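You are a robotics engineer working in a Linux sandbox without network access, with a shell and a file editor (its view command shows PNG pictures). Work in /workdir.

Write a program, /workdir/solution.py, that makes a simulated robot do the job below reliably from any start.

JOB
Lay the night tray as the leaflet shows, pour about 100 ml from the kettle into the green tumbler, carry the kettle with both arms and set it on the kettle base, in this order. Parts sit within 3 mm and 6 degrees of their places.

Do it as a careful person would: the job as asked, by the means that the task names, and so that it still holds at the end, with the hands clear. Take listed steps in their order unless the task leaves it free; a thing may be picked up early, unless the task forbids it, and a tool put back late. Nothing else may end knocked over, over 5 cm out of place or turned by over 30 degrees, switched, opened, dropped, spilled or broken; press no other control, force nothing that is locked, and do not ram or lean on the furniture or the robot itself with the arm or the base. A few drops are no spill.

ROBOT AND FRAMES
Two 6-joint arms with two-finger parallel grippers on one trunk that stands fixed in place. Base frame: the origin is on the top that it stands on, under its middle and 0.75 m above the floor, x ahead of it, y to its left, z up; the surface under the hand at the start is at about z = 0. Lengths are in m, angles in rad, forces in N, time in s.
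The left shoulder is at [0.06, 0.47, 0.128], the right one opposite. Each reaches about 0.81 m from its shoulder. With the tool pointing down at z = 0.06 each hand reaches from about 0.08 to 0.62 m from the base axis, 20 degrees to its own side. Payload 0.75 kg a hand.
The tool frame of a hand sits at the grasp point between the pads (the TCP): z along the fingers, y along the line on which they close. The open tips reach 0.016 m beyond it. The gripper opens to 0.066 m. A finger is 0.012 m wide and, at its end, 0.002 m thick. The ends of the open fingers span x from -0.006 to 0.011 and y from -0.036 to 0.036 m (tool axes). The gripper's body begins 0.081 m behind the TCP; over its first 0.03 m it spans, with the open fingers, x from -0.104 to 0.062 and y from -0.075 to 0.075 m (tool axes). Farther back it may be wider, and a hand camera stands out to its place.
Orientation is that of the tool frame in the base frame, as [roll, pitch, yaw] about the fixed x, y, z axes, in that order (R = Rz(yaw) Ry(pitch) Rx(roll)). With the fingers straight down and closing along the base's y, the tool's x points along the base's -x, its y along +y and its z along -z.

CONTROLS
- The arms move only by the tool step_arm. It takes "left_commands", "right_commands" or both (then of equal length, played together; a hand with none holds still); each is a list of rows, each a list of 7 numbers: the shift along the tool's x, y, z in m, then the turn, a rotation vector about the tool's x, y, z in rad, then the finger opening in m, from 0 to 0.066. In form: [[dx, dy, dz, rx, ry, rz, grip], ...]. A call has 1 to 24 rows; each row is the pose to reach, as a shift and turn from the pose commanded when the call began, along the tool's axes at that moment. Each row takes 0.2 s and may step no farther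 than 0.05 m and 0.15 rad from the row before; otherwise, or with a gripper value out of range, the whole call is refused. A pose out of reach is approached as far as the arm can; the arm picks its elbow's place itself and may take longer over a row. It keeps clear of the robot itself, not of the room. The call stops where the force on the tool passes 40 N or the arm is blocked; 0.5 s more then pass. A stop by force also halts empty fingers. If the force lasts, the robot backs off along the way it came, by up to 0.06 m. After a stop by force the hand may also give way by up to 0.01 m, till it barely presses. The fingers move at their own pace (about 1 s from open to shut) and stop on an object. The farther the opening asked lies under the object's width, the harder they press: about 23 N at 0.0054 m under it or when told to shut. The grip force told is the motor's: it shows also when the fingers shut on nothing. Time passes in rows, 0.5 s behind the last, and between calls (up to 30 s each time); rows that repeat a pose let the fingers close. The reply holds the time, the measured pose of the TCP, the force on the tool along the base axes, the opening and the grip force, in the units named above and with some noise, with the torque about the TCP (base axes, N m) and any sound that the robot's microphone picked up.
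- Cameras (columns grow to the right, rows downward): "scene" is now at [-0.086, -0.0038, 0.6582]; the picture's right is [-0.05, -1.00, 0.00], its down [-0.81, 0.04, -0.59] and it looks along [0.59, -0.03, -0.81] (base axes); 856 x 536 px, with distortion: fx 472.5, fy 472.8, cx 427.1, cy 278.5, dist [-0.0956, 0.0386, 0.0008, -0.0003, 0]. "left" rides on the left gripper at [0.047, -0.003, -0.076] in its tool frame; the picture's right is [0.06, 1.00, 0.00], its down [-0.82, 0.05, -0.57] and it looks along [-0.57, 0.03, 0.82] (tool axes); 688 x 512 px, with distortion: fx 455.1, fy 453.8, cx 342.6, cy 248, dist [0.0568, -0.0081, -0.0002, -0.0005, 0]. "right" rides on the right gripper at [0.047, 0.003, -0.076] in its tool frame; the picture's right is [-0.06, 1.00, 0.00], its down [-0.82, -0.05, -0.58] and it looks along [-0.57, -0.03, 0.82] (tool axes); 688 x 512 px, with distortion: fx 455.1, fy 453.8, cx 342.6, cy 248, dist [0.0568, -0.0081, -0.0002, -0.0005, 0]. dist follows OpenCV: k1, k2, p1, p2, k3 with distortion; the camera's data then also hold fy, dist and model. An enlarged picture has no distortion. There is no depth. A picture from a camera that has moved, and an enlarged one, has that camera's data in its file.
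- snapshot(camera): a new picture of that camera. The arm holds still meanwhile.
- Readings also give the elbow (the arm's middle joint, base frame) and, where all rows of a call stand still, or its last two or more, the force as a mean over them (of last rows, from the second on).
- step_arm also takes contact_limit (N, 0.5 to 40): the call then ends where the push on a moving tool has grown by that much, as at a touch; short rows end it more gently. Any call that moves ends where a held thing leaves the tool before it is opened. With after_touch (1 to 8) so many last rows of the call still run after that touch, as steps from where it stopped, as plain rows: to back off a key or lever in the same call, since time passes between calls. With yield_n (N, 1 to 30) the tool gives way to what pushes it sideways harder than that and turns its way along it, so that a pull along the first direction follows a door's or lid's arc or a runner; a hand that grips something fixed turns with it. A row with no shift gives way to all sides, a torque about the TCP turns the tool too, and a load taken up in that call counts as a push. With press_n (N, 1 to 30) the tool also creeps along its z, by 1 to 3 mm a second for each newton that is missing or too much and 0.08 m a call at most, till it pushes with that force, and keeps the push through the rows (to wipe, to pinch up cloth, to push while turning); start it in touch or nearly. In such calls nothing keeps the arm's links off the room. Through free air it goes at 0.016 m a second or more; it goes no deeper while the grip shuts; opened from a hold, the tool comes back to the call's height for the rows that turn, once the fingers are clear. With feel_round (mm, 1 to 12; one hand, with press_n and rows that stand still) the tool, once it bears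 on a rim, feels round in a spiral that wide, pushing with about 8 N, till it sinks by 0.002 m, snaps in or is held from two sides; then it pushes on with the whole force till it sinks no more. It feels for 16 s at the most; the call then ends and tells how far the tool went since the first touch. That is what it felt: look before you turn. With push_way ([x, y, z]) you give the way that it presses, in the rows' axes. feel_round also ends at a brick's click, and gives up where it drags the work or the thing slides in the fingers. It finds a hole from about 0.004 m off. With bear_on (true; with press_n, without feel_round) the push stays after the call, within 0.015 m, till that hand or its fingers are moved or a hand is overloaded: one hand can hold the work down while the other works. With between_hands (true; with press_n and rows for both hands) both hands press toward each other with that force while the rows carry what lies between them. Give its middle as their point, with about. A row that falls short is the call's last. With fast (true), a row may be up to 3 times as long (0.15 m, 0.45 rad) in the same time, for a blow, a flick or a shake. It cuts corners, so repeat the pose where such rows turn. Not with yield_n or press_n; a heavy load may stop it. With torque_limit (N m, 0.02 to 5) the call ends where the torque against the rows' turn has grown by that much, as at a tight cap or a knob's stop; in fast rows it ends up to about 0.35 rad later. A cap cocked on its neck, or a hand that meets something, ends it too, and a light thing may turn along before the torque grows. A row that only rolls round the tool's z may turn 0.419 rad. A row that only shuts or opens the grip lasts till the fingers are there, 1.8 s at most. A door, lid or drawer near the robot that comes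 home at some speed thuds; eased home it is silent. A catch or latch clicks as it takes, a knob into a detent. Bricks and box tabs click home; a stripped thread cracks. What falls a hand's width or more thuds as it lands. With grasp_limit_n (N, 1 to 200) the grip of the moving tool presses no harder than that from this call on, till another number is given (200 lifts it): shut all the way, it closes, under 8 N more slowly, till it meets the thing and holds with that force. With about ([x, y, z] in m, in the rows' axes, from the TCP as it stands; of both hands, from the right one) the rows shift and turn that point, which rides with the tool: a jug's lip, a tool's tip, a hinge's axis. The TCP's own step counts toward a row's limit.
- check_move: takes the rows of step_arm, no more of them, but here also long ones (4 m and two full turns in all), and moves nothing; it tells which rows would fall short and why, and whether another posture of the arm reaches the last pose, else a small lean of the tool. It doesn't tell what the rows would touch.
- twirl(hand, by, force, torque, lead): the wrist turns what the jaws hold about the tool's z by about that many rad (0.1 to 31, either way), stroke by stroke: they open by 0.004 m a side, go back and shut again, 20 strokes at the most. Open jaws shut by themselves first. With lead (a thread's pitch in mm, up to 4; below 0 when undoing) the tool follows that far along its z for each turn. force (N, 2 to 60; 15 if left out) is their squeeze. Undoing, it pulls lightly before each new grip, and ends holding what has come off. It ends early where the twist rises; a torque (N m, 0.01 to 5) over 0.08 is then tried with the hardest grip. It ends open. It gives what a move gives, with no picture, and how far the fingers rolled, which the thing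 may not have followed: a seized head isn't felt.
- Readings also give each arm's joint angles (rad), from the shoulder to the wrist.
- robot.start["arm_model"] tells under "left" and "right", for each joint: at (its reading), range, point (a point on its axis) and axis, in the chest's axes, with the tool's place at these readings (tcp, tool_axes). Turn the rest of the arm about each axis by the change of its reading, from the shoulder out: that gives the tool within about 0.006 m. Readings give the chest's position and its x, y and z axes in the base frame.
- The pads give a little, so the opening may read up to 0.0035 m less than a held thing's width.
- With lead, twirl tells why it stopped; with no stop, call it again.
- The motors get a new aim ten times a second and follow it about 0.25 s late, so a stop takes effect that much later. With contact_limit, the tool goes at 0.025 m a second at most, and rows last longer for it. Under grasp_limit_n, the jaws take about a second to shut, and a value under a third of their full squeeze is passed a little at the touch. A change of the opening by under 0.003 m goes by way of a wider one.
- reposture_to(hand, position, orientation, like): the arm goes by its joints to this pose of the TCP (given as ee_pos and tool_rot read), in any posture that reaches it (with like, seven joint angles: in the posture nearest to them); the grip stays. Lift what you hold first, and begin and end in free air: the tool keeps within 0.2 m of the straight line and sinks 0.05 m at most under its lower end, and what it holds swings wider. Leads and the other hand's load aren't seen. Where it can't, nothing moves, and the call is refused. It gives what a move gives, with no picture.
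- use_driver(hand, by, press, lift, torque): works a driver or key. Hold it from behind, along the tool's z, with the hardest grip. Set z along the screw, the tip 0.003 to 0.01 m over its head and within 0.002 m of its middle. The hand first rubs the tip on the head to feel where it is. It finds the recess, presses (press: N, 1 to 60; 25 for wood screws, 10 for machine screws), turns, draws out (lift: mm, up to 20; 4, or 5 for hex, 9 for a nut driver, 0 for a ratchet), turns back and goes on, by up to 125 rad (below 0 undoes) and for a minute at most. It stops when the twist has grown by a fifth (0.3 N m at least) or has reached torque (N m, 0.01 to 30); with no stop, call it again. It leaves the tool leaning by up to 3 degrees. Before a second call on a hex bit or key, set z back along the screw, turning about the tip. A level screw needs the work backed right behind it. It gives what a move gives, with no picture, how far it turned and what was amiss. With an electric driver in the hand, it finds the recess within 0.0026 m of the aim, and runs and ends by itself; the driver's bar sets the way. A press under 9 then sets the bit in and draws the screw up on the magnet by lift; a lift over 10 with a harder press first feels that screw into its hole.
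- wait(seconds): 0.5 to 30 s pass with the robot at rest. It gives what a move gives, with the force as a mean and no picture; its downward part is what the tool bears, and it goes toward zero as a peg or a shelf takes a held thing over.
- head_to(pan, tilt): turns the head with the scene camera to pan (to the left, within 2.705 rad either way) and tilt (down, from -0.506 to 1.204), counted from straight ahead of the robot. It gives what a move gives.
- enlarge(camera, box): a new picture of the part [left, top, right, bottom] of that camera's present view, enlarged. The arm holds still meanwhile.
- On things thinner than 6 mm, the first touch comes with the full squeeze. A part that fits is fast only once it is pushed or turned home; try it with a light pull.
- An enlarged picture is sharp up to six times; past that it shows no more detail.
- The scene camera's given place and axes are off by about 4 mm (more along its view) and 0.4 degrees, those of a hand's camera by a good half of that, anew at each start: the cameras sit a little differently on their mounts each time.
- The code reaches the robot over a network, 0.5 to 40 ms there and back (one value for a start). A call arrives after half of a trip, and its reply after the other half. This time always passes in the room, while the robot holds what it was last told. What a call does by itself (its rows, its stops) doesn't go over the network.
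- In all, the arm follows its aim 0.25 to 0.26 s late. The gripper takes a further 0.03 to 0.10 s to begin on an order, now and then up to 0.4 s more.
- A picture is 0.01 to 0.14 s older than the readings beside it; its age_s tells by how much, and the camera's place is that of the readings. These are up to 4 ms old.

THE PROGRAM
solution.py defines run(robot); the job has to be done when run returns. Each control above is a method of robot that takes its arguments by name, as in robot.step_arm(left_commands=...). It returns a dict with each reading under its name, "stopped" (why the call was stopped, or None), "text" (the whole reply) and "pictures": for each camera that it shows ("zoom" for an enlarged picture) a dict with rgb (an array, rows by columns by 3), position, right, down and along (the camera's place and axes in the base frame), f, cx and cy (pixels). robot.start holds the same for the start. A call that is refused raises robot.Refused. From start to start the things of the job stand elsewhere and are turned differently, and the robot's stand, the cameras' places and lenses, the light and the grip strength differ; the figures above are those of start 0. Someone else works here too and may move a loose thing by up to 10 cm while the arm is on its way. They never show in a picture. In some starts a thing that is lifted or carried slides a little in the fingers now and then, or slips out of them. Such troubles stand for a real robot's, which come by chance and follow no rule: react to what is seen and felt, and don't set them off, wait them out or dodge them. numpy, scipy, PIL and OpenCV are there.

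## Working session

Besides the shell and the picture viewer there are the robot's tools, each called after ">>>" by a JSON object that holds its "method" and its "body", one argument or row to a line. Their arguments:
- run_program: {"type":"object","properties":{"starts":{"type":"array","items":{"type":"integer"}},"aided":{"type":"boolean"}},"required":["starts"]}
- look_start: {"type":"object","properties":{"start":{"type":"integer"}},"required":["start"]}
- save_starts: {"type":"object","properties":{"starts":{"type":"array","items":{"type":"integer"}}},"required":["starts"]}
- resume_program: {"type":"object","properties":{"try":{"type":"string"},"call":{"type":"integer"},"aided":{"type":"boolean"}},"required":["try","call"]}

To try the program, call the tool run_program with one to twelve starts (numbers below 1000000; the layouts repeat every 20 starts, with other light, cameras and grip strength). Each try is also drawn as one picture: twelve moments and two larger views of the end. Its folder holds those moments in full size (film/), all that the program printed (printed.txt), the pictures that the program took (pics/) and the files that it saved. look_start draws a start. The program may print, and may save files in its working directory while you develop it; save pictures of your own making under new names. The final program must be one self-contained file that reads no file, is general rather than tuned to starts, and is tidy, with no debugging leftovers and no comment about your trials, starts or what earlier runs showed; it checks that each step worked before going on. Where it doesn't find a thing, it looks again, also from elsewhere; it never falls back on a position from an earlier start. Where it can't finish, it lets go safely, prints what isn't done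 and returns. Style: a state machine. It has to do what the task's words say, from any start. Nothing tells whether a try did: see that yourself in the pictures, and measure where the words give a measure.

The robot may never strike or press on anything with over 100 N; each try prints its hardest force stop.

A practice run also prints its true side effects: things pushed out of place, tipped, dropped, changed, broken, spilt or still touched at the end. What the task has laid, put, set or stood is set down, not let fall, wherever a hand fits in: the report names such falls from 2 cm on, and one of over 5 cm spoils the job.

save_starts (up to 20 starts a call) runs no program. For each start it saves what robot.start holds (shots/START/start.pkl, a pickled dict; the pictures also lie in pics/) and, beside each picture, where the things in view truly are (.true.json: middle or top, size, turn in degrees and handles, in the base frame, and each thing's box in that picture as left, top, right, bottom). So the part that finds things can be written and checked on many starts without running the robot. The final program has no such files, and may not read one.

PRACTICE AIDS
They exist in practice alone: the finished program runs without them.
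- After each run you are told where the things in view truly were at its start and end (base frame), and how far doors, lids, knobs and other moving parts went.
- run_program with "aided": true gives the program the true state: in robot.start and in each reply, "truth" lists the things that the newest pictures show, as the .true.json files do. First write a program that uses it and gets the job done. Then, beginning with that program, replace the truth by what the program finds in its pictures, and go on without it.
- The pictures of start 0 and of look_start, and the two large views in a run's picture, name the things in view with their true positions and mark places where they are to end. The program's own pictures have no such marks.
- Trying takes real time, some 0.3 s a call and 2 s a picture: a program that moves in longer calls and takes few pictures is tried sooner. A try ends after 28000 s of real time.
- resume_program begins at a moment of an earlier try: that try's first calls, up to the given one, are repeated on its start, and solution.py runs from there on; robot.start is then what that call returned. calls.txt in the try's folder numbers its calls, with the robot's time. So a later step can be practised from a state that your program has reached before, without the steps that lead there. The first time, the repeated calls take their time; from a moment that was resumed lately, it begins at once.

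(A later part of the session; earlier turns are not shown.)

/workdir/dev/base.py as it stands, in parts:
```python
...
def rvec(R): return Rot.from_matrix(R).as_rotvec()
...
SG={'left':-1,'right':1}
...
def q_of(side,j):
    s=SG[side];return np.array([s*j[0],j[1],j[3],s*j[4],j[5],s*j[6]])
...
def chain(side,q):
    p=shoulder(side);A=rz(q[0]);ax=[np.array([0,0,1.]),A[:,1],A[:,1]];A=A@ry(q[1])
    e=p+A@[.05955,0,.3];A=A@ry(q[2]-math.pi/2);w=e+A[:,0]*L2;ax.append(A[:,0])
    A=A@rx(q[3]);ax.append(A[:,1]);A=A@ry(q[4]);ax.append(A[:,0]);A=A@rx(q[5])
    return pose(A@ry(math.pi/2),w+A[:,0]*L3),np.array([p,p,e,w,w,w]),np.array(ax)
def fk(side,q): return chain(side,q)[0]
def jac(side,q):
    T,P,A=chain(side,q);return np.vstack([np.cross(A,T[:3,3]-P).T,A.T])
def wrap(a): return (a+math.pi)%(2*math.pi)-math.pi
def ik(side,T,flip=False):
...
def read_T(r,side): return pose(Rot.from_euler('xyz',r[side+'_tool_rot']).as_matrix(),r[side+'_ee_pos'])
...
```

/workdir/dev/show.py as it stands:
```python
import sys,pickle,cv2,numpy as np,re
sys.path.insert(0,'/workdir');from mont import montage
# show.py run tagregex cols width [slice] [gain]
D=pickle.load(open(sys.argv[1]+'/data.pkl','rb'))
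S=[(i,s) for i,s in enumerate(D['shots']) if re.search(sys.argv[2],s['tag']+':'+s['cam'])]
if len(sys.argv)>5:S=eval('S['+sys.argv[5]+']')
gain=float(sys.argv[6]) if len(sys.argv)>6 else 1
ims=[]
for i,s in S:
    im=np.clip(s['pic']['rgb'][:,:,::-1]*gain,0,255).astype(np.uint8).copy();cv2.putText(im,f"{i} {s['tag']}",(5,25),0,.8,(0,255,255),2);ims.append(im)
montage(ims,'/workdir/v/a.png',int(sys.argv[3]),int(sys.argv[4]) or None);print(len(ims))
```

```bash
cd /workdir; cat > /tmp/a.py <<'E'
import pickle,sys
sys.path.insert(0,'dev')
from base import *
D=pickle.load(open('runs/007_start29/data.pkl','rb'))
for h in SG:
  for tag in('dither','oneside','dither2'):
    E=[];P=[]
    for l in D['log']:
        if l['tag']==tag:
            qc=ik(h,l['cmd'][h]);q=q_of(h,l['r'][h+'_joint angles']);E.append(q-qc);P.append(fk(h,q)[:3,3]-l['cmd'][h][:3,3])
    E=np.array(E)*1e3;P=np.array(P)*1e3
    print(h,tag,len(E),'mean',E.mean(0).round(1),'sd',E.std(0).round(1),'pos sd',P.std(0).round(2))
h='right'
q0=None
for l in D['log']:
    if l['tag']=='ramp':
        qc=ik(h,l['cmd'][h]);q=q_of(h,l['r'][h+'_joint angles'])
        if q0 is None:q0=qc
        print(((qc-q0)*1e3).round(0),((q-q0)*1e3).round(1))
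E
python /tmp/a.py
```

```text
left dither 25 mean [ 1.2 15.7  5.5 -1.4  1.6  4. ] sd [1.2 1.8 2.3 1.2 1.7 2. ] pos sd [0.53 0.45 0.67]
left oneside 25 mean [-2.4 -0.6 16.8 -1.4 -4.7 -0.6] sd [2.2 2.  2.6 1.8 2.4 2.9] pos sd [0.5  0.53 0.5 ]
left dither2 25 mean [ 1.5 11.1 10.3 -1.1 -3.3  3.3] sd [1.3 1.3 1.6 1.5 1.9 1.9] pos sd [0.39 0.55 0.45]
right dither 25 mean [ 0.  22.6  7.1 -0.7  1.  -0.4] sd [1.2 3.2 2.6 1.1 2.4 2. ] pos sd [0.57 0.44 1.6 ]
right oneside 25 mean [-2.5  3.4 15.4 -2.5 -2.3 -3.3] sd [1.7 3.2 4.8 2.2 3.4 3.3] pos sd [0.63 0.66 0.58]
right dither2 25 mean [-2.2 26.2  7.2 -0.5 -1.8 -3. ] sd [1.4 2.8 4.5 1.7 3.5 2.4] pos sd [0.53 0.7  1.02]
[0. 0. 0. 0. 0. 0.] [ 1.5  6.3 13.3 -4.9 -2.2 -0.3]
[ 2.  3. -2.  2.  2.  2.] [ 1.5  9.3  9.3  0.1 -2.2 -0.3]
[ 4.  6. -4.  4.  4.  4.] [ 2.5 11.3  9.3  2.1 -2.2  2.7]
[ 6.  9. -6.  6.  6.  6.] [ 6.5 14.3  8.3  2.1  1.8  4.7]
[ 8. 12. -8.  8.  8.  8.] [ 6.5 14.3  6.3  2.1  1.8  6.7]
[ 10.  15. -10.  10.  10.  10.] [ 9.5 20.3  1.3  4.1  9.8  9.7]
[ 12.  18. -12.  12.  12.  12.] [ 9.5 23.3  1.3  9.1  9.8  9.7]
[ 14.  21. -14.  14.  14.  14.] [13.5 25.3 -0.7  9.1 11.8 11.7]
[ 16.  24. -16.  16.  16.  16.] [15.5 28.3 -4.7 11.1 15.8 13.7]
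[ 18.  27. -18.  18.  18.  18.] [15.5 28.3 -4.7 16.1 15.8 14.7]
[ 20.  30. -20.  20.  20.  20.] [18.5 34.3 -5.7 18.1 20.8 16.7]
[ 22.  33. -22.  22.  22.  22.] [22.5 35.3 -7.7 18.1 20.8 20.7]
[ 24.  36. -24.  24.  24.  24.] [22.5 35.3 -7.7 23.1 20.8 21.7]
[ 26.  39. -26.  26.  26.  26.] [ 23.5  44.3 -12.7  23.1  25.8  21.7]
[ 28.  42. -28.  28.  28.  28.] [ 28.5  46.3 -14.7  23.1  25.8  27.7]
[ 26.  39. -26.  26.  26.  26.] [ 28.5  46.3 -18.7  23.1  27.8  27.7]
[ 24.  36. -24.  24.  24.  24.] [ 27.5  46.3 -18.7  23.1  27.8  27.7]
[ 22.  33. -22.  22.  22.  22.] [ 23.5  46.3 -18.7  23.1  27.8  21.7]
[ 20.  30. -20.  20.  20.  20.] [ 23.5  46.3 -18.7  18.1  27.8  21.7]
[ 18.  27. -18.  18.  18.  18.] [ 22.5  46.3 -18.7  18.1  27.8  21.7]
[ 16.  24. -16.  16.  16.  16.] [ 16.5  46.3 -14.7  18.1  20.8  16.7]
[ 14.  21. -14.  14.  14.  14.] [ 15.5  46.3 -14.7  18.1  20.8  14.7]
[ 12.  18. -12.  12.  12.  12.] [ 15.5  46.3 -11.7  12.1  15.8  14.7]
[ 10.  15. -10.  10.  10.  10.] [13.5 46.3 -9.7 11.1 15.8 13.7]
[ 8. 12. -8.  8.  8.  8.] [ 9.5 46.3 -7.7 11.1 15.8 11.7]
[ 6.  9. -6.  6.  6.  6.] [ 8.5 46.3 -2.7 11.1  8.8  7.7]
[ 4.  6. -4.  4.  4.  4.] [ 4.5 46.3 -2.7 11.1  8.8  6.7]
[ 2.  3. -2.  2.  2.  2.] [ 4.5 44.3  1.3  0.1  4.8  6.7]
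[0. 0. 0. 0. 0. 0.] [ 2.5 44.3  1.3  0.1  4.8  4.7]
[-2. -3.  2. -2. -2. -2.] [ 1.5 44.3  1.3  0.1  4.8  2.7]
[-4. -6.  4. -4. -4. -4.] [-2.5 37.3  6.3 -2.9 -2.2  0.7]
[-6. -9.  6. -6. -6. -6.] [-5.5 37.3  8.3 -2.9 -2.2 -4.3]
[ -8. -12.   8.  -8.  -8.  -8.] [-7.5 28.3 13.3 -6.9 -5.2 -4.3]
[-10. -15.  10. -10. -10. -10.] [-7.5 27.3 15.3 -6.9 -7.2 -5.3]
[-12. -18.  12. -12. -12. -12.] [-12.5  27.3  15.3  -6.9  -7.2  -9.3]
[-14. -21.  14. -14. -14. -14.] [-12.5  21.3  15.3 -11.9  -9.2  -9.3]
[-16. -24.  16. -16. -16. -16.] [-16.5  21.3  15.3 -11.9  -9.2 -12.3]
[-18. -27.  18. -18. -18. -18.] [-18.5  13.3  23.3 -13.9 -16.2 -12.3]
[-20. -30.  20. -20. -20. -20.] [-19.5  13.3  25.3 -13.9 -16.2 -14.3]
[-22. -33.  22. -22. -22. -22.] [-19.5  13.3  25.3 -20.9 -16.2 -16.3]
[-24. -36.  24. -24. -24. -24.] [-23.5   7.3  25.3 -21.9 -19.2 -26.3]
[-26. -39.  26. -26. -26. -26.] [-25.5   6.3  27.3 -21.9 -19.2 -28.3]
[-28. -42.  28. -28. -28. -28.] [-26.5   0.3  30.3 -21.9 -24.2 -30.3]
[-30. -45.  30. -30. -30. -30.] [-28.5   0.3  30.3 -21.9 -26.2 -32.3]
[-32. -48.  32. -32. -32. -32.] [-30.5  -0.7  30.3 -28.9 -26.2 -33.3]
[-34. -51.  34. -34. -34. -34.] [-32.5 -11.7  37.3 -32.9 -30.2 -35.3]
[-36. -54.  36. -36. -36. -36.] [-35.5 -11.7  39.3 -32.9 -31.2 -39.3]
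[-38. -57.  38. -38. -38. -38.] [-37.5 -16.7  43.3 -32.9 -35.2 -40.3]
[-40. -60.  40. -40. -40. -40.] [-39.5 -18.7  44.3 -34.9 -37.2 -42.3]
[-42. -63.  42. -42. -42. -42.] [-40.5 -19.7  44.3 -41.9 -37.2 -42.3]
[-44. -66.  44. -44. -44. -44.] [-42.5 -19.7  44.3 -41.9 -37.2 -46.3]
[-42. -63.  42. -42. -42. -42.] [-42.5 -19.7  44.3 -41.9 -37.2 -46.3]
[-40. -60.  40. -40. -40. -40.] [-40.5 -19.7  44.3 -41.9 -37.2 -44.3]
[-38. -57.  38. -38. -38. -38.] [-37.5 -21.7  44.3 -41.9 -37.2 -40.3]
[-36. -54.  36. -36. -36. -36.] [-37.5 -21.7  44.3 -39.9 -35.2 -40.3]
[-34. -51.  34. -34. -34. -34.] [-33.5 -21.7  44.3 -39.9 -35.2 -39.3]
[-32. -48.  32. -32. -32. -32.] [-32.5 -21.7  44.3 -37.9 -35.2 -35.3]
[-30. -45.  30. -30. -30. -30.] [-32.5 -21.7  44.3 -28.9 -35.2 -35.3]
[-28. -42.  28. -28. -28. -28.] [-28.5 -21.7  43.3 -28.9 -35.2 -33.3]
[-26. -39.  26. -26. -26. -26.] [-28.5 -21.7  43.3 -23.9 -33.2 -33.3]
[-24. -36.  24. -24. -24. -24.] [-28.5 -21.7  43.3 -23.9 -33.2 -32.3]
[-22. -33.  22. -22. -22. -22.] [-25.5 -21.7  39.3 -23.9 -24.2 -30.3]
[-20. -30.  20. -20. -20. -20.] [-23.5 -21.7  37.3 -23.9 -24.2 -26.3]
[-18. -27.  18. -18. -18. -18.] [-21.5 -21.7  32.3 -16.9 -17.2 -25.3]
[-16. -24.  16. -16. -16. -16.] [-19.5 -19.7  30.3 -16.9 -17.2 -23.3]
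[-14. -21.  14. -14. -14. -14.] [-16.5 -19.7  30.3 -16.9 -17.2 -21.3]
[-12. -18.  12. -12. -12. -12.] [-12.5 -12.7  23.3 -14.9 -11.2 -18.3]
[-10. -15.  10. -10. -10. -10.] [-11.5  -9.7  22.3 -11.9 -11.2 -16.3]
[ -8. -12.   8.  -8.  -8.  -8.] [-11.5  -7.7  20.3  -9.9 -11.2 -14.3]
[-6. -9.  6. -6. -6. -6.] [ -9.5  -2.7  16.3  -9.9  -5.2 -14.3]
[-4. -6.  4. -4. -4. -4.] [ -5.5  -2.7  15.3  -9.9  -5.2 -11.3]
[-2. -3.  2. -2. -2. -2.] [-4.5 -2.7 15.3 -2.9 -5.2 -9.3]
```

```bash
cd /workdir; python dev/show.py runs/007_start9 . 3 600 ":" 1.4; ls runs/007_start9; cat runs/007_start9/calls.txt | tail -22 | cut -c1-200
```

```text
8
calls.txt
data.pkl
film
film.png
pics
printed.txt
solution.py
25 41.6 s step_arm
26 41.6 s enlarge
27 43.0 s step_arm
28 44.3 s step_arm
29 47.0 s step_arm
30 51.5 s step_arm
31 56.1 s step_arm
32 60.8 s step_arm
33 65.3 s step_arm
34 67.8 s step_arm
35 69.9 s step_arm
36 71.8 s step_arm
37 71.8 s enlarge
38 71.9 s snapshot
39 71.9 s snapshot
40 75.0 s step_arm
41 77.1 s step_arm
42 78.6 s step_arm
43 83.2 s step_arm
44 84.4 s step_arm
45 84.4 s enlarge
46 89.5 s step_arm
```

View /workdir/v/a.png

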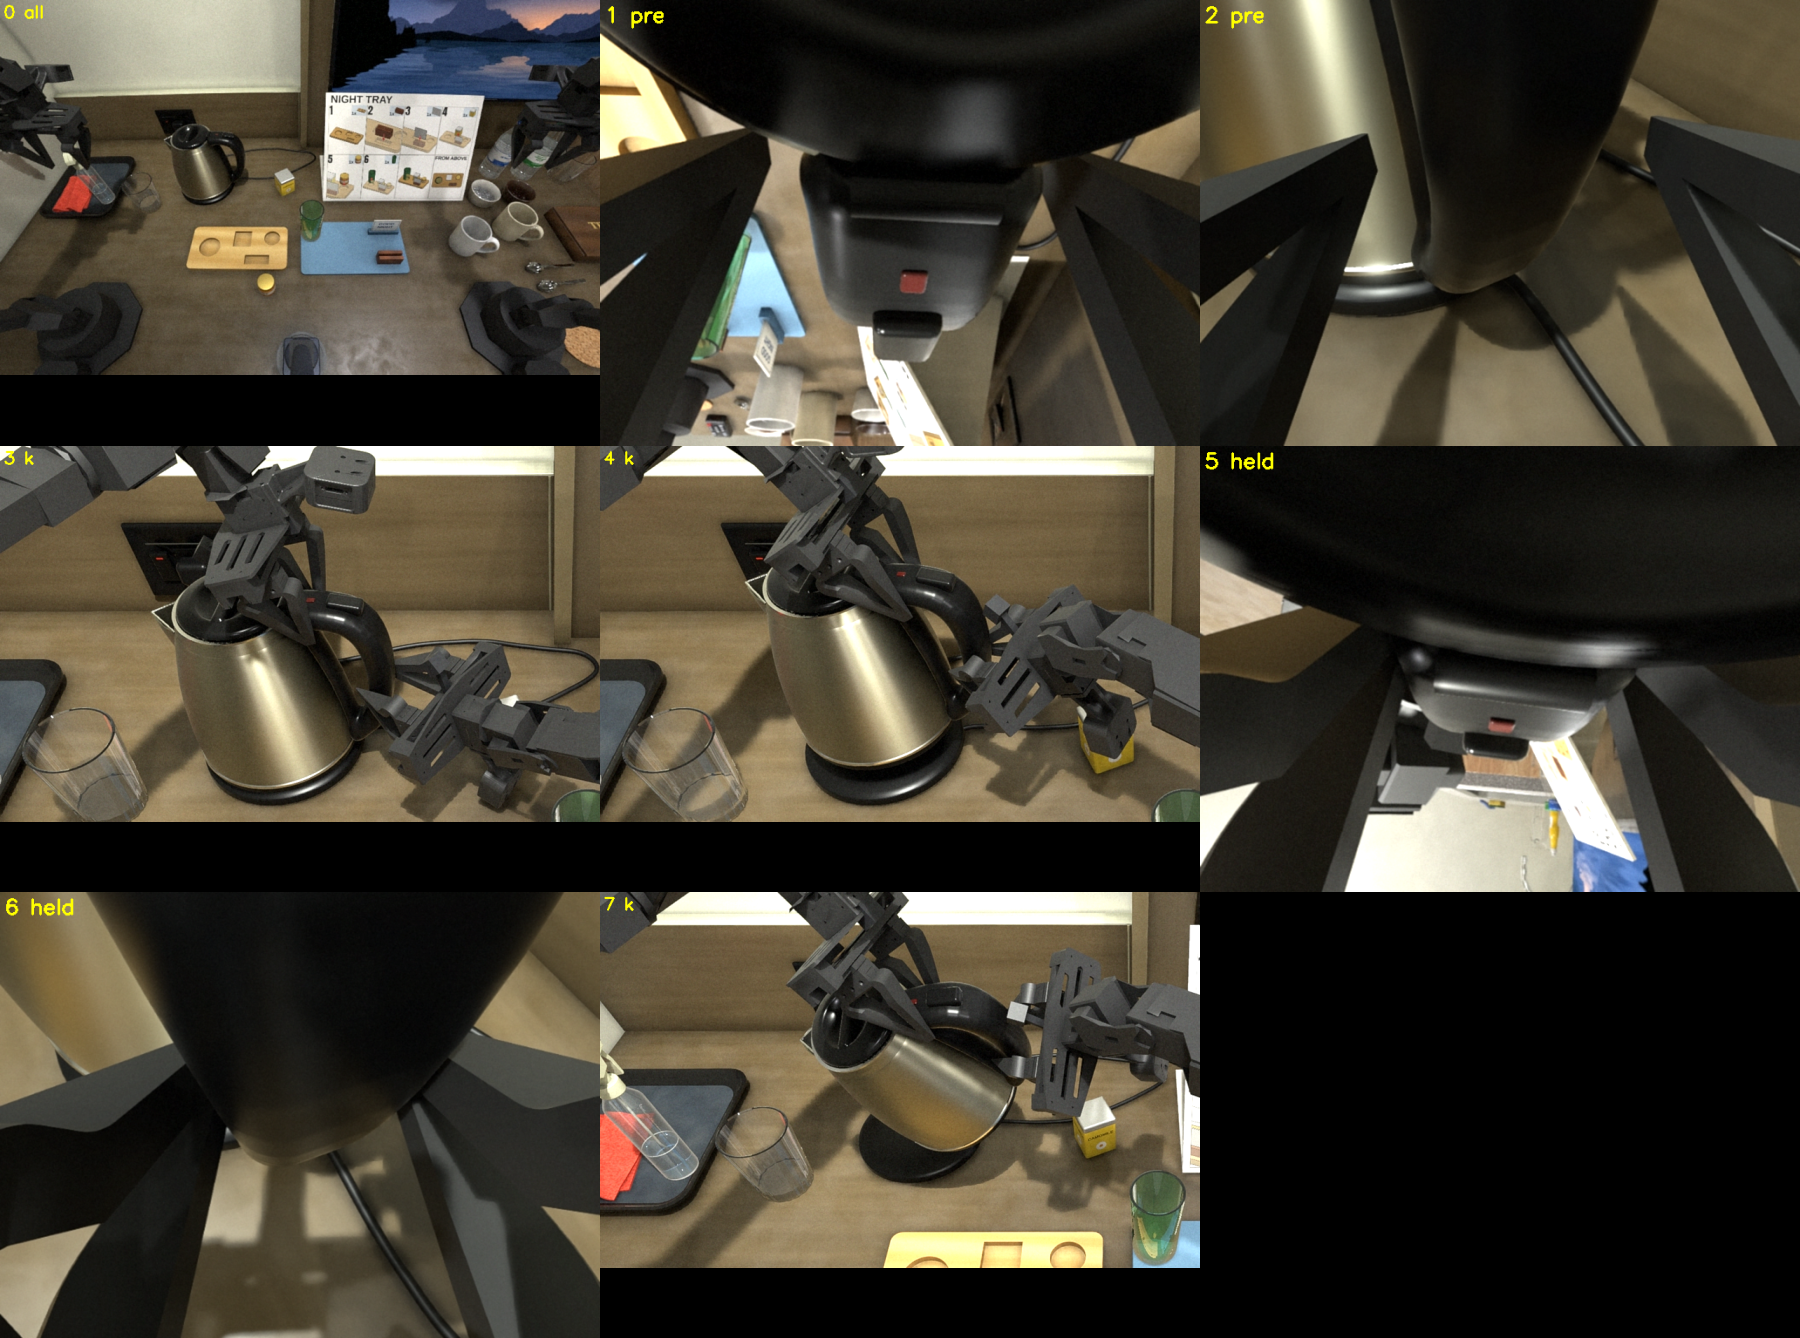

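```bash
cd /workdir; cat > /tmp/a.py <<'E'
import pickle,sys
sys.path.insert(0,'dev')
from base import *
D=pickle.load(open('runs/007_start9/data.pkl','rb'))
for l in D['log']:
    if l['tag'] in('shut','lift','carry','over'):
        print(l['tag'],l['r']['clock'])
        for h in SG:
            q=q_of(h,l['r'][h+'_joint angles']);qc=ik(h,l['cmd'][h]);
            qf=ik(h,l['cmd'][h],True)
            if abs(wrap(qf-q)).sum()<abs(wrap(qc-q)).sum():qc=qf
            print('   ',h[0],'q',q.round(3),'cmd-q',(wrap(qc-q)*1e3).round(0),'F',l['r'][h+'_contact_force'],'M',l['r'][h+'_moment'])
for s in D['shots']:
    if s['truth']: print(s['tag'],[o for o in s['truth'] if o['name']=='kettle'])
print(D['log'][-2]['r']['text'])
E
python /tmp/a.py
```

```text
shut 41.6
    l q [-0.424  0.41   1.169 -0.281  1.506  1.185] cmd-q [  0. -21.  -3.  -2.  -1.  -1.] F [1.7, -0.7, 0.1] M [-0.11, 0.12, 0.01]
    r q [1.    1.009 0.929 2.854 0.183 0.164] cmd-q [ -4. -24. -18. -28.  -0.   5.] F [-2.2, -3.5, -0.2] M [0.27, 0.3, 0.08]
lift 43.0
    l q [-0.431  0.41   1.169 -0.271  1.506  1.176] cmd-q [-24.  -7. -16. -20.   3.   7.] F [-4.7, 9.4, -0.1] M [0.0, -0.1, 0.16]
    r q [1.    1.009 0.932 2.876 0.185 0.175] cmd-q [ 26.  -5.  -5. -29.  -3.  -4.] F [3.0, -3.8, 6.0] M [0.11, 0.32, -0.06]
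lift 44.3
    l q [-0.45   0.421  1.152 -0.267  1.529  1.18 ] cmd-q [-34. -23. -24. -39.  -9.   4.] F [-9.2, 16.7, -7.9] M [-0.05, -0.44, 0.21]
    r q [1.007 1.009 0.937 2.878 0.18  0.202] cmd-q [ 46. -13. -15. -34. -10. -26.] F [4.6, -10.8, 3.0] M [0.69, 0.53, -0.31]
lift 47.0
    l q [-0.452  0.424  1.148 -0.309  1.534  1.203] cmd-q [-29. -36. -29. -50. -12.   3.] F [-9.6, 16.4, -10.2] M [0.04, -0.35, 0.08]
    r q [1.011 1.009 0.908 2.674 0.105 0.412] cmd-q [ 60. -26. -19. -99.  -6.  18.] F [3.9, -17.7, 2.6] M [1.02, 0.79, -0.12]
lift 65.3
    l q [-0.414  0.422  1.138 -0.408  1.545  1.278] cmd-q [-14. -45. -18. -48. -14. -29.] F [-2.9, 11.1, -8.0] M [0.1, -0.22, -0.43]
    r q [1.009 1.005 0.81  0.311 0.115 2.73 ] cmd-q [ 59. -31. -16. -48.   8. -21.] F [8.9, -10.9, -1.2] M [0.72, 1.02, 0.22]
lift 67.8
    l q [-0.353  0.412  1.136 -0.52   1.56   1.312] cmd-q [-19. -42. -10. -44. -15. -24.] F [-6.4, 14.3, -7.5] M [-0.07, -0.54, -0.26]
    r q [1.005 1.025 0.646 0.059 0.36  2.944] cmd-q [ 62. -25. -20.   6.  -9. -67.] F [0.9, -22.2, -3.2] M [0.8, 0.97, 0.11]
lift 69.9
    l q [-0.319  0.408  1.157 -0.583  1.552  1.347] cmd-q [-23. -42.  -5. -46. -15. -26.] F [2.1, 12.1, -1.7] M [0.04, -0.29, -0.32]
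    r q [1.004 1.072 0.506 0.023 0.511 2.958] cmd-q [ 63. -27. -18.   3. -13. -60.] F [-0.7, -26.2, -6.0] M [0.87, 0.87, -0.03]
lift 71.8
    l q [-0.302  0.403  1.176 -0.62   1.545  1.367] cmd-q [-23. -41.  -3. -48. -15. -25.] F [3.1, 12.9, -0.3] M [0.08, -0.22, -0.27]
    r q [1.004 1.124 0.375 0.003 0.627 2.962] cmd-q [ 64. -32.  -8.   5. -21. -59.] F [0.8, -21.6, -5.4] M [0.82, 0.59, -0.09]
carry 75.0
    l q [-0.325  0.316  1.265 -0.641  1.539  1.337] cmd-q [-22. -53. -15. -48. -10. -31.] F [4.1, 10.3, -7.3] M [0.06, -0.32, -0.29]
    r q [ 1.037  0.934  0.675 -0.04   0.538  3.007] cmd-q [ 60. -54.   2. -11. -10. -46.] F [13.0, -0.6, 0.9] M [0.68, 0.94, -0.12]
carry 77.1
    l q [-0.36   0.222  1.295 -0.661  1.56   1.278] cmd-q [-20. -50.  -9. -45. -14. -32.] F [2.1, 8.4, -6.2] M [-0.04, -0.39, -0.21]
    r q [ 1.075  0.782  0.833 -0.119  0.548  3.082] cmd-q [ 56. -51.  -0. -13.  -6. -38.] F [12.8, -1.5, 0.3] M [0.85, 0.81, -0.04]
carry 78.6
    l q [-0.4    0.141  1.319 -0.66   1.567  1.199] cmd-q [-26. -49.  -4. -42. -12. -25.] F [3.7, 12.0, -7.0] M [-0.15, -0.51, -0.06]
    r q [ 1.107  0.681  0.929 -0.15   0.552  3.121] cmd-q [ 62. -75.  39. -58. -11.  13.] F [8.5, -3.3, 1.1] M [0.9, 0.76, -0.09]
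carry 84.4
    l q [-0.424  0.133  1.33  -0.646  1.581  1.204] cmd-q [-13. -56. -11. -56. -25. -44.] F [-1.5, -1.2, -6.8] M [-0.18, -0.2, -0.1]
    r q [ 1.066  0.646  0.939 -0.141  0.555  2.552] cmd-q [ 113.  -62.   51.  -87.   -8. -615.] F [1.1, 0.2, 0.9] M [-0.02, 0.6, 0.05]
over 89.5
    l q [-0.464  0.173  1.29  -0.639  1.646  1.176] cmd-q [  0. -61. -42. -66. -38. -57.] F [-0.8, -1.5, -3.9] M [-0.2, -0.12, -0.01]
    r q [ 1.037  0.606  0.958 -0.154  0.56   2.066] cmd-q [ 157.  -64.   81. -115.  -11. -725.] F [-0.1, 0.7, -2.6] M [-0.05, 0.49, -0.15]
all [{'name': 'kettle', 'centre': [0.482, 0.258, 0.108], 'size': [0.211, 0.156, 0.185], 'yaw': -93.0, 'tilt': 0, 'foot_top_z': [0.015, 0.2], 'handles': [[0.477, 0.164, 0.127]]}]
pre [{'name': 'kettle', 'centre': [0.482, 0.258, 0.108], 'size': [0.211, 0.156, 0.185], 'yaw': -93.0, 'tilt': 0, 'foot_top_z': [0.015, 0.2], 'handles': [[0.477, 0.164, 0.127]]}]
pre [{'name': 'kettle', 'centre': [0.482, 0.258, 0.108], 'size': [0.211, 0.156, 0.185], 'yaw': -93.0, 'tilt': 0, 'foot_top_z': [0.015, 0.2], 'handles': [[0.477, 0.164, 0.127]]}]
k [{'name': 'kettle', 'centre': [0.481, 0.258, 0.108], 'size': [0.211, 0.156, 0.185], 'yaw': -94.0, 'tilt': 0, 'foot_top_z': [0.015, 0.2], 'handles': [[0.475, 0.164, 0.127]]}]
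k [{'name': 'kettle', 'centre': [0.487, 0.256, 0.134], 'size': [0.211, 0.156, 0.185], 'yaw': -98.0, 'tilt': 2, 'foot_top_z': [0.037, 0.231], 'handles': [[0.473, 0.164, 0.156]]}]
held [{'name': 'kettle', 'centre': [0.487, 0.256, 0.134], 'size': [0.211, 0.156, 0.185], 'yaw': -98.0, 'tilt': 2, 'foot_top_z': [0.037, 0.231], 'handles': [[0.473, 0.164, 0.156]]}]
held [{'name': 'kettle', 'centre': [0.487, 0.256, 0.134], 'size': [0.211, 0.156, 0.185], 'yaw': -98.0, 'tilt': 2, 'foot_top_z': [0.037, 0.231], 'handles': [[0.473, 0.164, 0.156]]}]
k [{'name': 'kettle', 'centre': [0.419, 0.208, 0.208], 'size': [0.211, 0.156, 0.185], 'yaw': -97.0, 'tilt': 29, 'foot_top_z': [0.066, 0.35], 'handles': [[0.402, 0.126, 0.254]]}]
clock: 84.4
left_ee_pos: [0.3857, 0.1906, 0.2913]
left_tool_rot: [-2.988, 0.637, 1.523]
left_contact_force: [-1.5, -1.2, -6.8]
left_moment: [-0.18, -0.2, -0.1]
left_grip_width: 0.036
left_gripper_force: 29.0
left_joint angles: [0.424, 0.133, 0.0, 1.33, 0.646, 1.581, -1.204]
left_elbow: [0.1498, 0.429, 0.417]
right_ee_pos: [0.4098, 0.1322, 0.2213]
right_tool_rot: [2.313, -0.662, 2.035]
right_contact_force: [1.1, 0.2, 0.9]
right_moment: [-0.02, 0.6, 0.05]
right_grip_width: 0.036
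right_gripper_force: 28.8
right_joint angles: [1.066, 0.646, 0.0, 0.939, -0.141, 0.555, 2.552]
right_elbow: [0.17, -0.27, 0.3319]
left joints allow a turn about the tool's z of: [1.745, -4.189]
right joints allow a turn about the tool's z of: [0.524, -5.585]
chest position: [-0.0, -0.0001, 0.1279]
chest axes: [[1.0, 0.0, -0.0001], [0.0, 1.0, -0.0001], [0.0001, 0.0001, 1.0]]
head pan, tilt: [0.0, 0.899]
stops so far: 1
stopped in row 4 (right hand): the arm was blocked; the commanded pose is now the measured one
```

```bash
cd /workdir; cat > /tmp/a.py <<'E'
import pickle,sys
sys.path.insert(0,'dev')
from base import *
def grav(h,q):
    # regressors for gravity torque per joint: three point masses
    T,P,A=chain(h,q);e=P[2];w=P[3];s=P[0];t=T[:3,3]
    out=[]
    for c,last in(((s+e)/2,1),(e,1),((e+w)/2,3),(w,3),((w+t)/2,5)):
        out.append([ (np.cross(c-P[j],[0,0,-9.81])@A[j] if j<=last else 0) for j in range(6)])
    return np.array(out).T
for run in ('007_start9','007_start29','004_start9','003_start0'):
  D=pickle.load(open('runs/%s/data.pkl'%run,'rb'))
  for h in SG:
    X=[];Y=[];G=[]
    for l in D['log']:
        if l['r']['stopped'] or l['tag']in('over',) or l['r']['clock']>80 and run=='007_start9':continue
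        q=q_of(h,l['r'][h+'_joint angles']);qc=ik(h,l['cmd'][h]);qf=ik(h,l['cmd'][h],True)
        if qc is None:continue
        if abs(wrap(qf-q)).sum()<abs(wrap(qc-q)).sum():qc=qf
        if abs(q[4])<.3:continue
        W=np.r_[l['r'][h+'_contact_force'],l['r'][h+'_moment']]
        X.append(wrap(qc-q));Y.append(jac(h,q).T@W);G.append(grav(h,q))
    X=np.array(X);Y=np.array(Y);G=np.array(G)
    print(run,h,len(X))
    for j in range(6):
        A=np.c_[X[:,j],G[:,j,3] if j in(1,2) else G[:,j,4],np.ones(len(X))];c=np.linalg.lstsq(A,Y[:,j],rcond=None)[0]
        print('   j',j,c.round(2),'res',(A@c-Y[:,j]).std().round(3),'sd',Y[:,j].std().round(3))
E
python /tmp/a.py
```

```text
007_start9 left 28
   j 0 [-173.41    0.      0.13] res 0.708 sd 2.187
   j 1 [-68.11   0.12  -1.58] res 0.927 sd 1.351
   j 2 [-185.54    4.29  -12.96] res 0.898 sd 1.9
   j 3 [-66.77  -0.75  -0.11] res 0.234 sd 1.236
   j 4 [-64.     1.29  -0.14] res 0.909 sd 0.973
   j 5 [-14.75   0.    -0.01] res 0.05 sd 0.19
007_start9 right 18
   j 0 [-145.2     0.      0.07] res 0.749 sd 4.191
   j 1 [25.61  0.44 -0.63] res 1.459 sd 1.586
   j 2 [-101.94    6.46  -18.19] res 1.302 sd 1.803
   j 3 [-3.2  -0.9  -0.04] res 0.154 sd 0.16
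   j 4 [-172.41   -1.24   -0.08] res 0.773 sd 1.121
   j 5 [-13.7    0.     0.17] res 0.277 sd 0.469
007_start29 left 175
   j 0 [-16.71   0.    -0.03] res 0.171 sd 0.179
   j 1 [12.19 -0.08  0.51] res 0.234 sd 0.266
   j 2 [-147.11   -1.24    2.57] res 0.611 sd 1.211
   j 3 [-17.31   2.06  -0.  ] res 0.125 sd 0.134
   j 4 [82.08 -0.46 -0.05] res 0.47 sd 0.59
   j 5 [-1.07  0.   -0.01] res 0.021 sd 0.021
007_start29 right 175
   j 0 [-15.65   0.     0.02] res 0.239 sd 0.242
   j 1 [17.12  0.14  0.01] res 0.467 sd 0.531
   j 2 [-167.49   -3.54    9.28] res 1.01 sd 1.47
   j 3 [-12.78   0.72   0.01] res 0.098 sd 0.105
   j 4 [113.78   3.72  -0.55] res 0.866 sd 1.002
   j 5 [-3.07  0.    0.  ] res 0.021 sd 0.024
004_start9 left 51
   j 0 [-21.81   0.     0.1 ] res 0.168 sd 0.182
   j 1 [-1.91 -0.21  0.45] res 0.293 sd 0.332
   j 2 [-76.55  -5.23  14.27] res 0.316 sd 0.744
   j 3 [-1.02 -0.48  0.  ] res 0.123 sd 0.143
   j 4 [33.79  0.06 -0.1 ] res 0.305 sd 0.318
   j 5 [-0.05  0.   -0.01] res 0.017 sd 0.017
004_start9 right 51
   j 0 [-6.52  0.   -0.06] res 0.226 sd 0.226
   j 1 [-19.93  -0.39   0.72] res 0.291 sd 0.483
   j 2 [-11.52  -8.71  23.96] res 0.561 sd 0.901
   j 3 [-4.43 -0.4  -0.02] res 0.095 sd 0.105
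   j 4 [-15.38  -2.94  -0.32] res 0.534 sd 0.635
   j 5 [ 0.37  0.   -0.  ] res 0.022 sd 0.022
003_start0 left 181
   j 0 [-2.14  0.    0.  ] res 0.177 sd 0.178
   j 1 [ 4.07 -0.03  0.13] res 0.266 sd 0.268
   j 2 [-100.51   -6.42   17.94] res 0.679 sd 0.959
   j 3 [-4.42 -0.07 -0.02] res 0.111 sd 0.112
   j 4 [23.5  -0.64 -0.05] res 0.486 sd 0.5
   j 5 [-1.3  0.   0. ] res 0.023 sd 0.024
003_start0 right 181
   j 0 [-12.56   0.    -0.08] res 0.202 sd 0.207
   j 1 [-4.26  0.01  0.  ] res 0.379 sd 0.381
   j 2 [-112.99   -4.47   12.5 ] res 0.83 sd 1.092
   j 3 [-5.5   0.01  0.05] res 0.131 sd 0.132
   j 4 [-21.34  -0.19   0.06] res 0.637 sd 0.647
   j 5 [-1.34  0.   -0.  ] res 0.021 sd 0.022
```

```bash
cd /workdir
cat > /tmp/a.py <<'E'
import pickle,sys
sys.path.insert(0,'dev')
from base import *
D=pickle.load(open('runs/007_start29/data.pkl','rb'))
h='right'
q0=None;E=[]
for l in D['log']:
    T=read_T(l['r'],h);q=q_of(h,l['r'][h+'_joint angles']);F=fk(h,q);E.append(np.r_[T[:3,3]-F[:3,3],rvec(T[:3,:3]@F[:3,:3].T)])
E=np.array(E)*1e3;print(E.mean(0),E.std(0))
k=0
for l in D['log']:
    if l['tag']=='ramp':
        qc=ik(h,l['cmd'][h]);q=ik(h,read_T(l['r'],h))
        if q0 is None:q0=qc;p0=l['cmd'][h][:3,3]
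        k+=1
        if k<16 or 30<k<44:print(((qc-q0)*1e3).round(0),((q-q0)*1e3).round(1),((l['r'][h+'_ee_pos']-l['cmd'][h][:3,3])*1e3).round(1),l['r']['clock'])
E
python /tmp/a.py; cat shots/9/pics/000_scene.true.json | head -c 2500
```

```text
[ 0.0552  0.0488 -0.012   0.6107 -0.3399 -0.7695] [0.3008 0.2255 0.3607 1.0162 0.8701 1.0501]
[0. 0. 0. 0. 0. 0.] [ 0.6  5.6 14.9 -4.6 -4.8  1. ] [ 0.  -1.6 -7.7] 7.2
[ 2.  3. -2.  2.  2.  2.] [ 0.7  8.8 12.8  1.7 -5.1  0.3] [ 0.3 -1.2 -7.7] 7.9
[ 4.  6. -4.  4.  4.  4.] [ 2.5  9.6 10.5  1.4 -3.6  2.1] [ 0.8 -1.4 -6.4] 8.6
[ 6.  9. -6.  6.  6.  6.] [ 5.4 14.   8.8  2.2  0.6  5.1] [ 0.5 -1.7 -7.3] 9.3
[ 8. 12. -8.  8.  8.  8.] [ 6.8 15.4  7.2  2.1  1.7  6.5] [ 1.1 -2.  -6.6] 10.0
[ 10.  15. -10.  10.  10.  10.] [10.5 19.5  1.   1.7  9.9 10.4] [ 0.7 -2.1 -6. ] 10.7
[ 12.  18. -12.  12.  12.  12.] [10.2 22.5  0.9  9.9  8.4 11. ] [ 0.7 -1.8 -6.5] 11.4
[ 14.  21. -14.  14.  14.  14.] [13.2 23.8  0.5  9.9  9.3 14. ] [ 0.6 -2.  -6.1] 12.3
[ 16.  24. -16.  16.  16.  16.] [14.7 29.4 -5.3 10.2 16.6 14.8] [ 1.  -2.4 -6.3] 13.1
[ 18.  27. -18.  18.  18.  18.] [16.1 29.4 -4.9 15.8 14.9 16.4] [ 0.7 -2.1 -5.5] 13.8
[ 20.  30. -20.  20.  20.  20.] [18.2 34.7 -7.5 17.3 20.9 18.6] [ 0.5 -2.7 -6.6] 14.5
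[ 22.  33. -22.  22.  22.  22.] [22.6 35.4 -7.9 16.6 20.6 23.1] [-0.1 -2.4 -5.9] 15.2
[ 24.  36. -24.  24.  24.  24.] [22.7 34.5 -5.4 21.8 18.9 22.5] [ 0.1 -2.9 -5.3] 15.9
[ 26.  39. -26.  26.  26.  26.] [ 24.4  45.  -13.1  23.2  23.9  24.4] [ 0.7 -2.1 -7.2] 16.6
[ 28.  42. -28.  28.  28.  28.] [ 28.4  45.9 -13.6  22.9  24.4  28.4] [ 0.1 -2.  -6.6] 17.3
[-4. -6.  4. -4. -4. -4.] [-1.7 37.7  7.2 -2.6 -3.2  1.3] [ -0.6   2.3 -23.3] 29.1
[-6. -9.  6. -6. -6. -6.] [-5.5 37.3  6.8 -4.  -2.  -2.2] [  0.1   2.  -23.9] 29.8
[ -8. -12.   8.  -8.  -8.  -8.] [-7.  27.2 14.4 -7.3 -6.9 -3.4] [ -0.2   1.2 -22.1] 30.6
[-10. -15.  10. -10. -10. -10.] [-8.3 25.6 17.9 -7.1 -8.8 -4.7] [ -1.    1.4 -23.3] 31.4
[-12. -18.  12. -12. -12. -12.] [-11.8  25.9  16.8  -8.5  -7.7  -7.9] [ -0.3   1.3 -24. ] 32.1
[-14. -21.  14. -14. -14. -14.] [-12.2  21.4  15.  -10.8  -9.1  -8.2] [ -0.7   2.1 -22. ] 32.8
[-16. -24.  16. -16. -16. -16.] [-16.3  20.5  16.2 -12.3 -10.1 -12. ] [  0.1   1.9 -22.8] 33.7
[-18. -27.  18. -18. -18. -18.] [-16.8  13.   24.7 -15.5 -17.7 -12.1] [ -0.5   1.7 -22.6] 34.4
[-20. -30.  20. -20. -20. -20.] [-18.6  13.2  23.8 -15.2 -16.9 -14. ] [ -0.9   2.2 -23.3] 35.1
[-22. -33.  22. -22. -22. -22.] [-20.   13.6  22.4 -21.7 -14.8 -15.2] [ -0.3   2.  -24. ] 35.8
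[-24. -36.  24. -24. -24. -24.] [-23.5   7.   25.9 -21.8 -18.6 -26.6] [  0.    1.8 -22.6] 36.6
[-26. -39.  26. -26. -26. -26.] [-24.3   5.4  28.4 -22.  -21.4 -27.4] [ -0.8   2.3 -23.5] 37.3
[-28. -42.  28. -28. -28. -28.] [-27.7   0.6  31.8 -22.5 -27.  -30.7] [ -0.3   2.5 -22.9] 38.0
{"time_s": 0.0, "things": [{"name": "bamboo night tray", "centre": [0.26, 0.16, 0.008], "size": [0.25, 0.12, 0.015], "yaw": -90.0, "tilt": 0, "foot_top_z": [0.0, 0.015], "box": [321, 308, 468, 393]}, {"name": "green tumbler", "centre": [0.304, -0.026, 0.063], "size": [0.059, 0.058, 0.11], "yaw": -169.0, "tilt": 0, "foot_top_z": [0.008, 0.118], "box": [485, 299, 526, 359]}, {"name": "camomile tin", "centre": [0.464, 0.047, 0.031], "size": [0.045, 0.045, 0.062], "yaw": 31.0, "tilt": 0, "foot_top_z": [0.0, 0.062], "box": [461, 248, 490, 286]}, {"name": "mini honey jar", "centre": [0.157, 0.08, 0.023], "size": [0.04, 0.04, 0.045], "yaw": 143.0, "tilt": 0, "foot_top_z": [0.0, 0.045], "box": [412, 390, 438, 423]}, {"name": "card holder", "centre": [0.225, -0.22, 0.023], "size": [0.06, 0.024, 0.03], "yaw": -90.0, "tilt": 0, "foot_top_z": [0.008, 0.038], "box": [589, 390, 632, 418]}, {"name": "good night card", "centre": [0.305, -0.22, 0.038], "size": [0.07, 0.002, 0.06], "yaw": -90.0, "tilt": 0, "foot_top_z": [0.008, 0.068], "box": [587, 345, 638, 368]}, {"name": "kettle", "centre": [0.482, 0.258, 0.108], "size": [0.211, 0.156, 0.185], "yaw": -93.0, "tilt": 0, "foot_top_z": [0.015, 0.2], "handles": [[0.477, 0.164, 0.127]], "box": [320, 171, 427, 273]}, {"name": "kettle base", "centre": [0.483, 0.285, 0.012], "size": [0.166, 0.166, 0.024], "yaw": -93.0, "tilt": 0, "foot_top_z": [0.0, 0.024], "box": [331, 255, 405, 280]}, {"name": "kettle switch", "centre": [0.478, 0.184, 0.197], "handles": [[0.478,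 0.174, 0.201]], "moves": "turns", "axis": [1.0, -0.05, 0.0], "pivot": [0.479, 0.198, 0.204], "now": 0.0, "shut_open": [0.0, 14.0], "box": [400, 184, 418, 196]}, {"name": "kettle lid", "centre": [0.484, 0.286, 0.192], "handles": [[0.484, 0.286, 0.2]], "moves": "turns", "axis": [1.0, -0.05, 0.0], "pivot": [0.481, 0.237, 0.199], "now": -0.0, "shut_open": [0.0, 80.0], "box": [332, 165, 386, 200]}, {"name": "mug", "centre": [0.26, -0.445, 0.043], "size": [0.108, 0.074, 0.085], "yaw": -125.0, "tilt": 0, "foot_top_z": [0.0, 0.085], "handles": [[0.232, -0.486, 0.05]], "box": [705, 366, 794, 433]}, {"name": "lid", "centre": [0.535, -0.62, 0.21], "size": [0.032, 0.032, 0.013], "yaw": -80.0, "tilt": 0, "foot_top_z": [0.204, 0.217], "box": [863, 227, 872, 242]}, {"name": "mug", "centre": [0.3, -0.585, 0.043], "size": [0.108, 0.074, 0.085], "yaw": -140.0, "tilt": 0, "foot_top_z": [0.0, 0.085], "handles": [[0.262, -0.617, 0.05]], "box": [783, 361, 874, 431]}, {"name": "sugar pot", "c
```

```bash
cd /workdir; cat > /tmp/a.py <<'E'
import pickle,sys
sys.path.insert(0,'dev')
from base import *
def grav(h,q):
    T,P,A=chain(h,q);e=P[2];w=P[3];s=P[0];t=T[:3,3]
    tau=np.zeros(6)
    for c,m,last in((s+(e-s)*.74,.8,1),(e+(w-e)*.49,1.11,2),(w+(t-w)*.52,1.12,4)):
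        for j in range(last+1):tau[j]+=m*np.cross(c-P[j],[0,0,-9.81])@A[j]
    return tau
rows=[]
for run in ('003_start0','004_start9','004_start29','006_start9','007_start29'):
  D=pickle.load(open('runs/%s/data.pkl'%run,'rb'))
  for h in SG:
    prev=None
    for l in D['log']:
        q=q_of(h,l['r'][h+'_joint angles']);qc=ik(h,l['cmd'][h])
        if qc is None or abs(wrap(qc-q)).max()>.08:prev=None;continue
        if prev is not None and l['tag'] not in('dither','dither2','x','oneside'):
            rows.append((run,h,l['tag'],q,qc-q,q-prev,grav(h,q)))
        prev=q
import collections
print(collections.Counter((r[0],r[2]) for r in rows))
for j in range(6):
  for d in(1,-1):
    for run in ('003_start0','004','006','007'):
      R=[r for r in rows if r[5][j]*d>(.004 if run=='007' else .02) and r[0].startswith(run)]
      if len(R)<4:continue
      g=np.array([r[6][j] for r in R]);y=np.array([r[4][j] for r in R])*1e3
      A=np.c_[g,np.ones(len(g))];c=np.linalg.lstsq(A,y,rcond=None)[0]
      print(j,d,run,len(R),'g',g.min().round(1),g.max().round(1),'mean',y.mean().round(1),'fit',c.round(2),'res',(A@c-y).std().round(1))
E
python /tmp/a.py
```

```text
Counter({('007_start29', 'ramp'): 144, ('004_start9', 'look'): 88, ('004_start29', 'look'): 88, ('003_start0', 'wait'): 86, ('003_start0', 'rand'): 80, ('006_start9', ''): 66, ('003_start0', 'j0'): 32, ('003_start0', 'j1'): 32, ('003_start0', 'j2'): 32, ('003_start0', 'j3'): 32, ('003_start0', 'j4'): 32, ('003_start0', 'j5'): 32, ('004_start9', ''): 8, ('004_start29', ''): 8, ('004_start9', 'repost'): 4, ('004_start29', 'repost'): 4, ('006_start9', 'repost'): 4, ('003_start0', 'home'): 2, ('007_start29', 'repost'): 2, ('007_start29', ''): 2})
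0 1 003_start0 43 g 0.0 0.0 mean 0.7 fit [0.   0.68] res 6.9
0 1 004 50 g 0.0 0.0 mean 1.7 fit [0.   1.72] res 2.5
0 1 006 12 g 0.0 0.0 mean 1.7 fit [0.   1.72] res 2.4
0 1 007 16 g 0.0 0.0 mean 0.2 fit [0.   0.24] res 1.2
0 -1 003_start0 35 g 0.0 0.0 mean -0.1 fit [ 0.   -0.12] res 8.6
0 -1 004 38 g 0.0 0.0 mean -2.1 fit [ 0.   -2.05] res 2.5
0 -1 006 8 g 0.0 0.0 mean -3.7 fit [ 0.   -3.71] res 4.0
0 -1 007 15 g 0.0 0.0 mean -0.9 fit [ 0.   -0.94] res 1.2
1 1 003_start0 35 g 3.2 8.1 mean 8.4 fit [-3.53 26.37] res 3.6
1 1 004 41 g 3.1 12.3 mean -14.8 fit [-4.56 25.51] res 12.2
1 1 006 12 g 3.3 12.5 mean -13.1 fit [-4.04 18.01] res 11.8
1 1 007 19 g 4.4 10.0 mean -2.7 fit [-0.85  2.92] res 1.6
1 -1 003_start0 37 g 1.9 7.0 mean -14.3 fit [-4.96  4.52] res 6.7
1 -1 004 47 g 2.5 10.9 mean -20.8 fit [-3.38 -1.13] res 9.3
1 -1 006 8 g 2.7 11.6 mean -19.6 fit [-2.67 -7.92] res 8.4
1 -1 007 18 g 2.7 10.0 mean -31.4 fit [-3.34 -8.59] res 1.3
2 1 003_start0 39 g 4.6 5.4 mean -0.7 fit [-1.73  8.04] res 5.0
2 1 004 48 g 4.5 5.2 mean 1.7 fit [-2.33 13.05] res 4.3
2 1 006 11 g 4.2 5.8 mean -0.2 fit [-13.38  65.62] res 5.5
2 1 007 14 g 4.6 5.1 mean -1.8 fit [-12.14  58.33] res 1.3
2 -1 003_start0 38 g 4.8 5.4 mean -14.6 fit [  9.16 -60.18] res 5.8
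2 -1 004 52 g 4.4 5.5 mean -1.1 fit [ 11.13 -55.9 ] res 8.0
2 -1 006 9 g 4.5 5.5 mean -2.1 fit [-11.01  53.54] res 7.9
2 -1 007 14 g 4.8 5.1 mean -12.4 fit [-4.83 11.93] res 2.7
3 1 003_start0 31 g -0.5 0.2 mean 3.9 fit [-27.95   0.69] res 8.8
3 1 004 48 g -0.6 0.2 mean 2.1 fit [-3.8  1.8] res 2.6
3 1 006 8 g -0.5 0.0 mean 3.2 fit [-5.78  1.82] res 6.9
3 1 007 16 g -0.0 0.0 mean 0.9 fit [-32.83   0.84] res 2.0
3 -1 003_start0 41 g -0.4 0.5 mean 1.8 fit [-16.31   3.12] res 9.5
3 -1 004 40 g -0.1 0.6 mean -2.5 fit [-6.08 -1.2 ] res 2.1
3 -1 006 6 g -0.4 0.3 mean -1.0 fit [-19.    -0.54] res 2.6
3 -1 007 13 g -0.0 0.0 mean 0.2 fit [-22.55   0.27] res 1.6
4 1 003_start0 36 g -0.0 0.3 mean 4.8 fit [-6.65  5.53] res 4.6
4 1 004 47 g -0.4 0.5 mean -4.0 fit [-7.61 -3.74] res 4.7
4 1 006 10 g -0.0 0.6 mean -4.4 fit [10.07 -6.94] res 7.2
4 1 007 17 g -0.1 0.2 mean 0.2 fit [0.83 0.09] res 2.6
4 -1 003_start0 39 g -0.1 0.5 mean -2.0 fit [-7.76 -0.31] res 5.0
4 -1 004 46 g -0.4 0.6 mean -4.6 fit [-12.25  -3.32] res 4.0
4 -1 006 10 g -0.6 0.6 mean -1.7 fit [-10.06   0.37] res 4.5
4 -1 007 18 g -0.1 0.2 mean -2.9 fit [ 0.21 -2.95] res 2.3
5 1 003_start0 51 g 0.0 0.0 mean 2.4 fit [0.   2.42] res 6.6
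5 1 004 59 g 0.0 0.0 mean 0.8 fit [0.   0.83] res 3.9
5 1 006 14 g 0.0 0.0 mean 1.2 fit [0.   1.21] res 6.2
5 1 007 15 g 0.0 0.0 mean 0.9 fit [0.   0.91] res 2.8
5 -1 003_start0 47 g 0.0 0.0 mean -3.6 fit [ 0.   -3.57] res 6.8
5 -1 004 40 g 0.0 0.0 mean -0.1 fit [ 0.  -0.1] res 3.8
5 -1 006 12 g 0.0 0.0 mean -3.0 fit [ 0.   -3.01] res 6.4
5 -1 007 18 g 0.0 0.0 mean -1.2 fit [ 0.   -1.19] res 2.7
```

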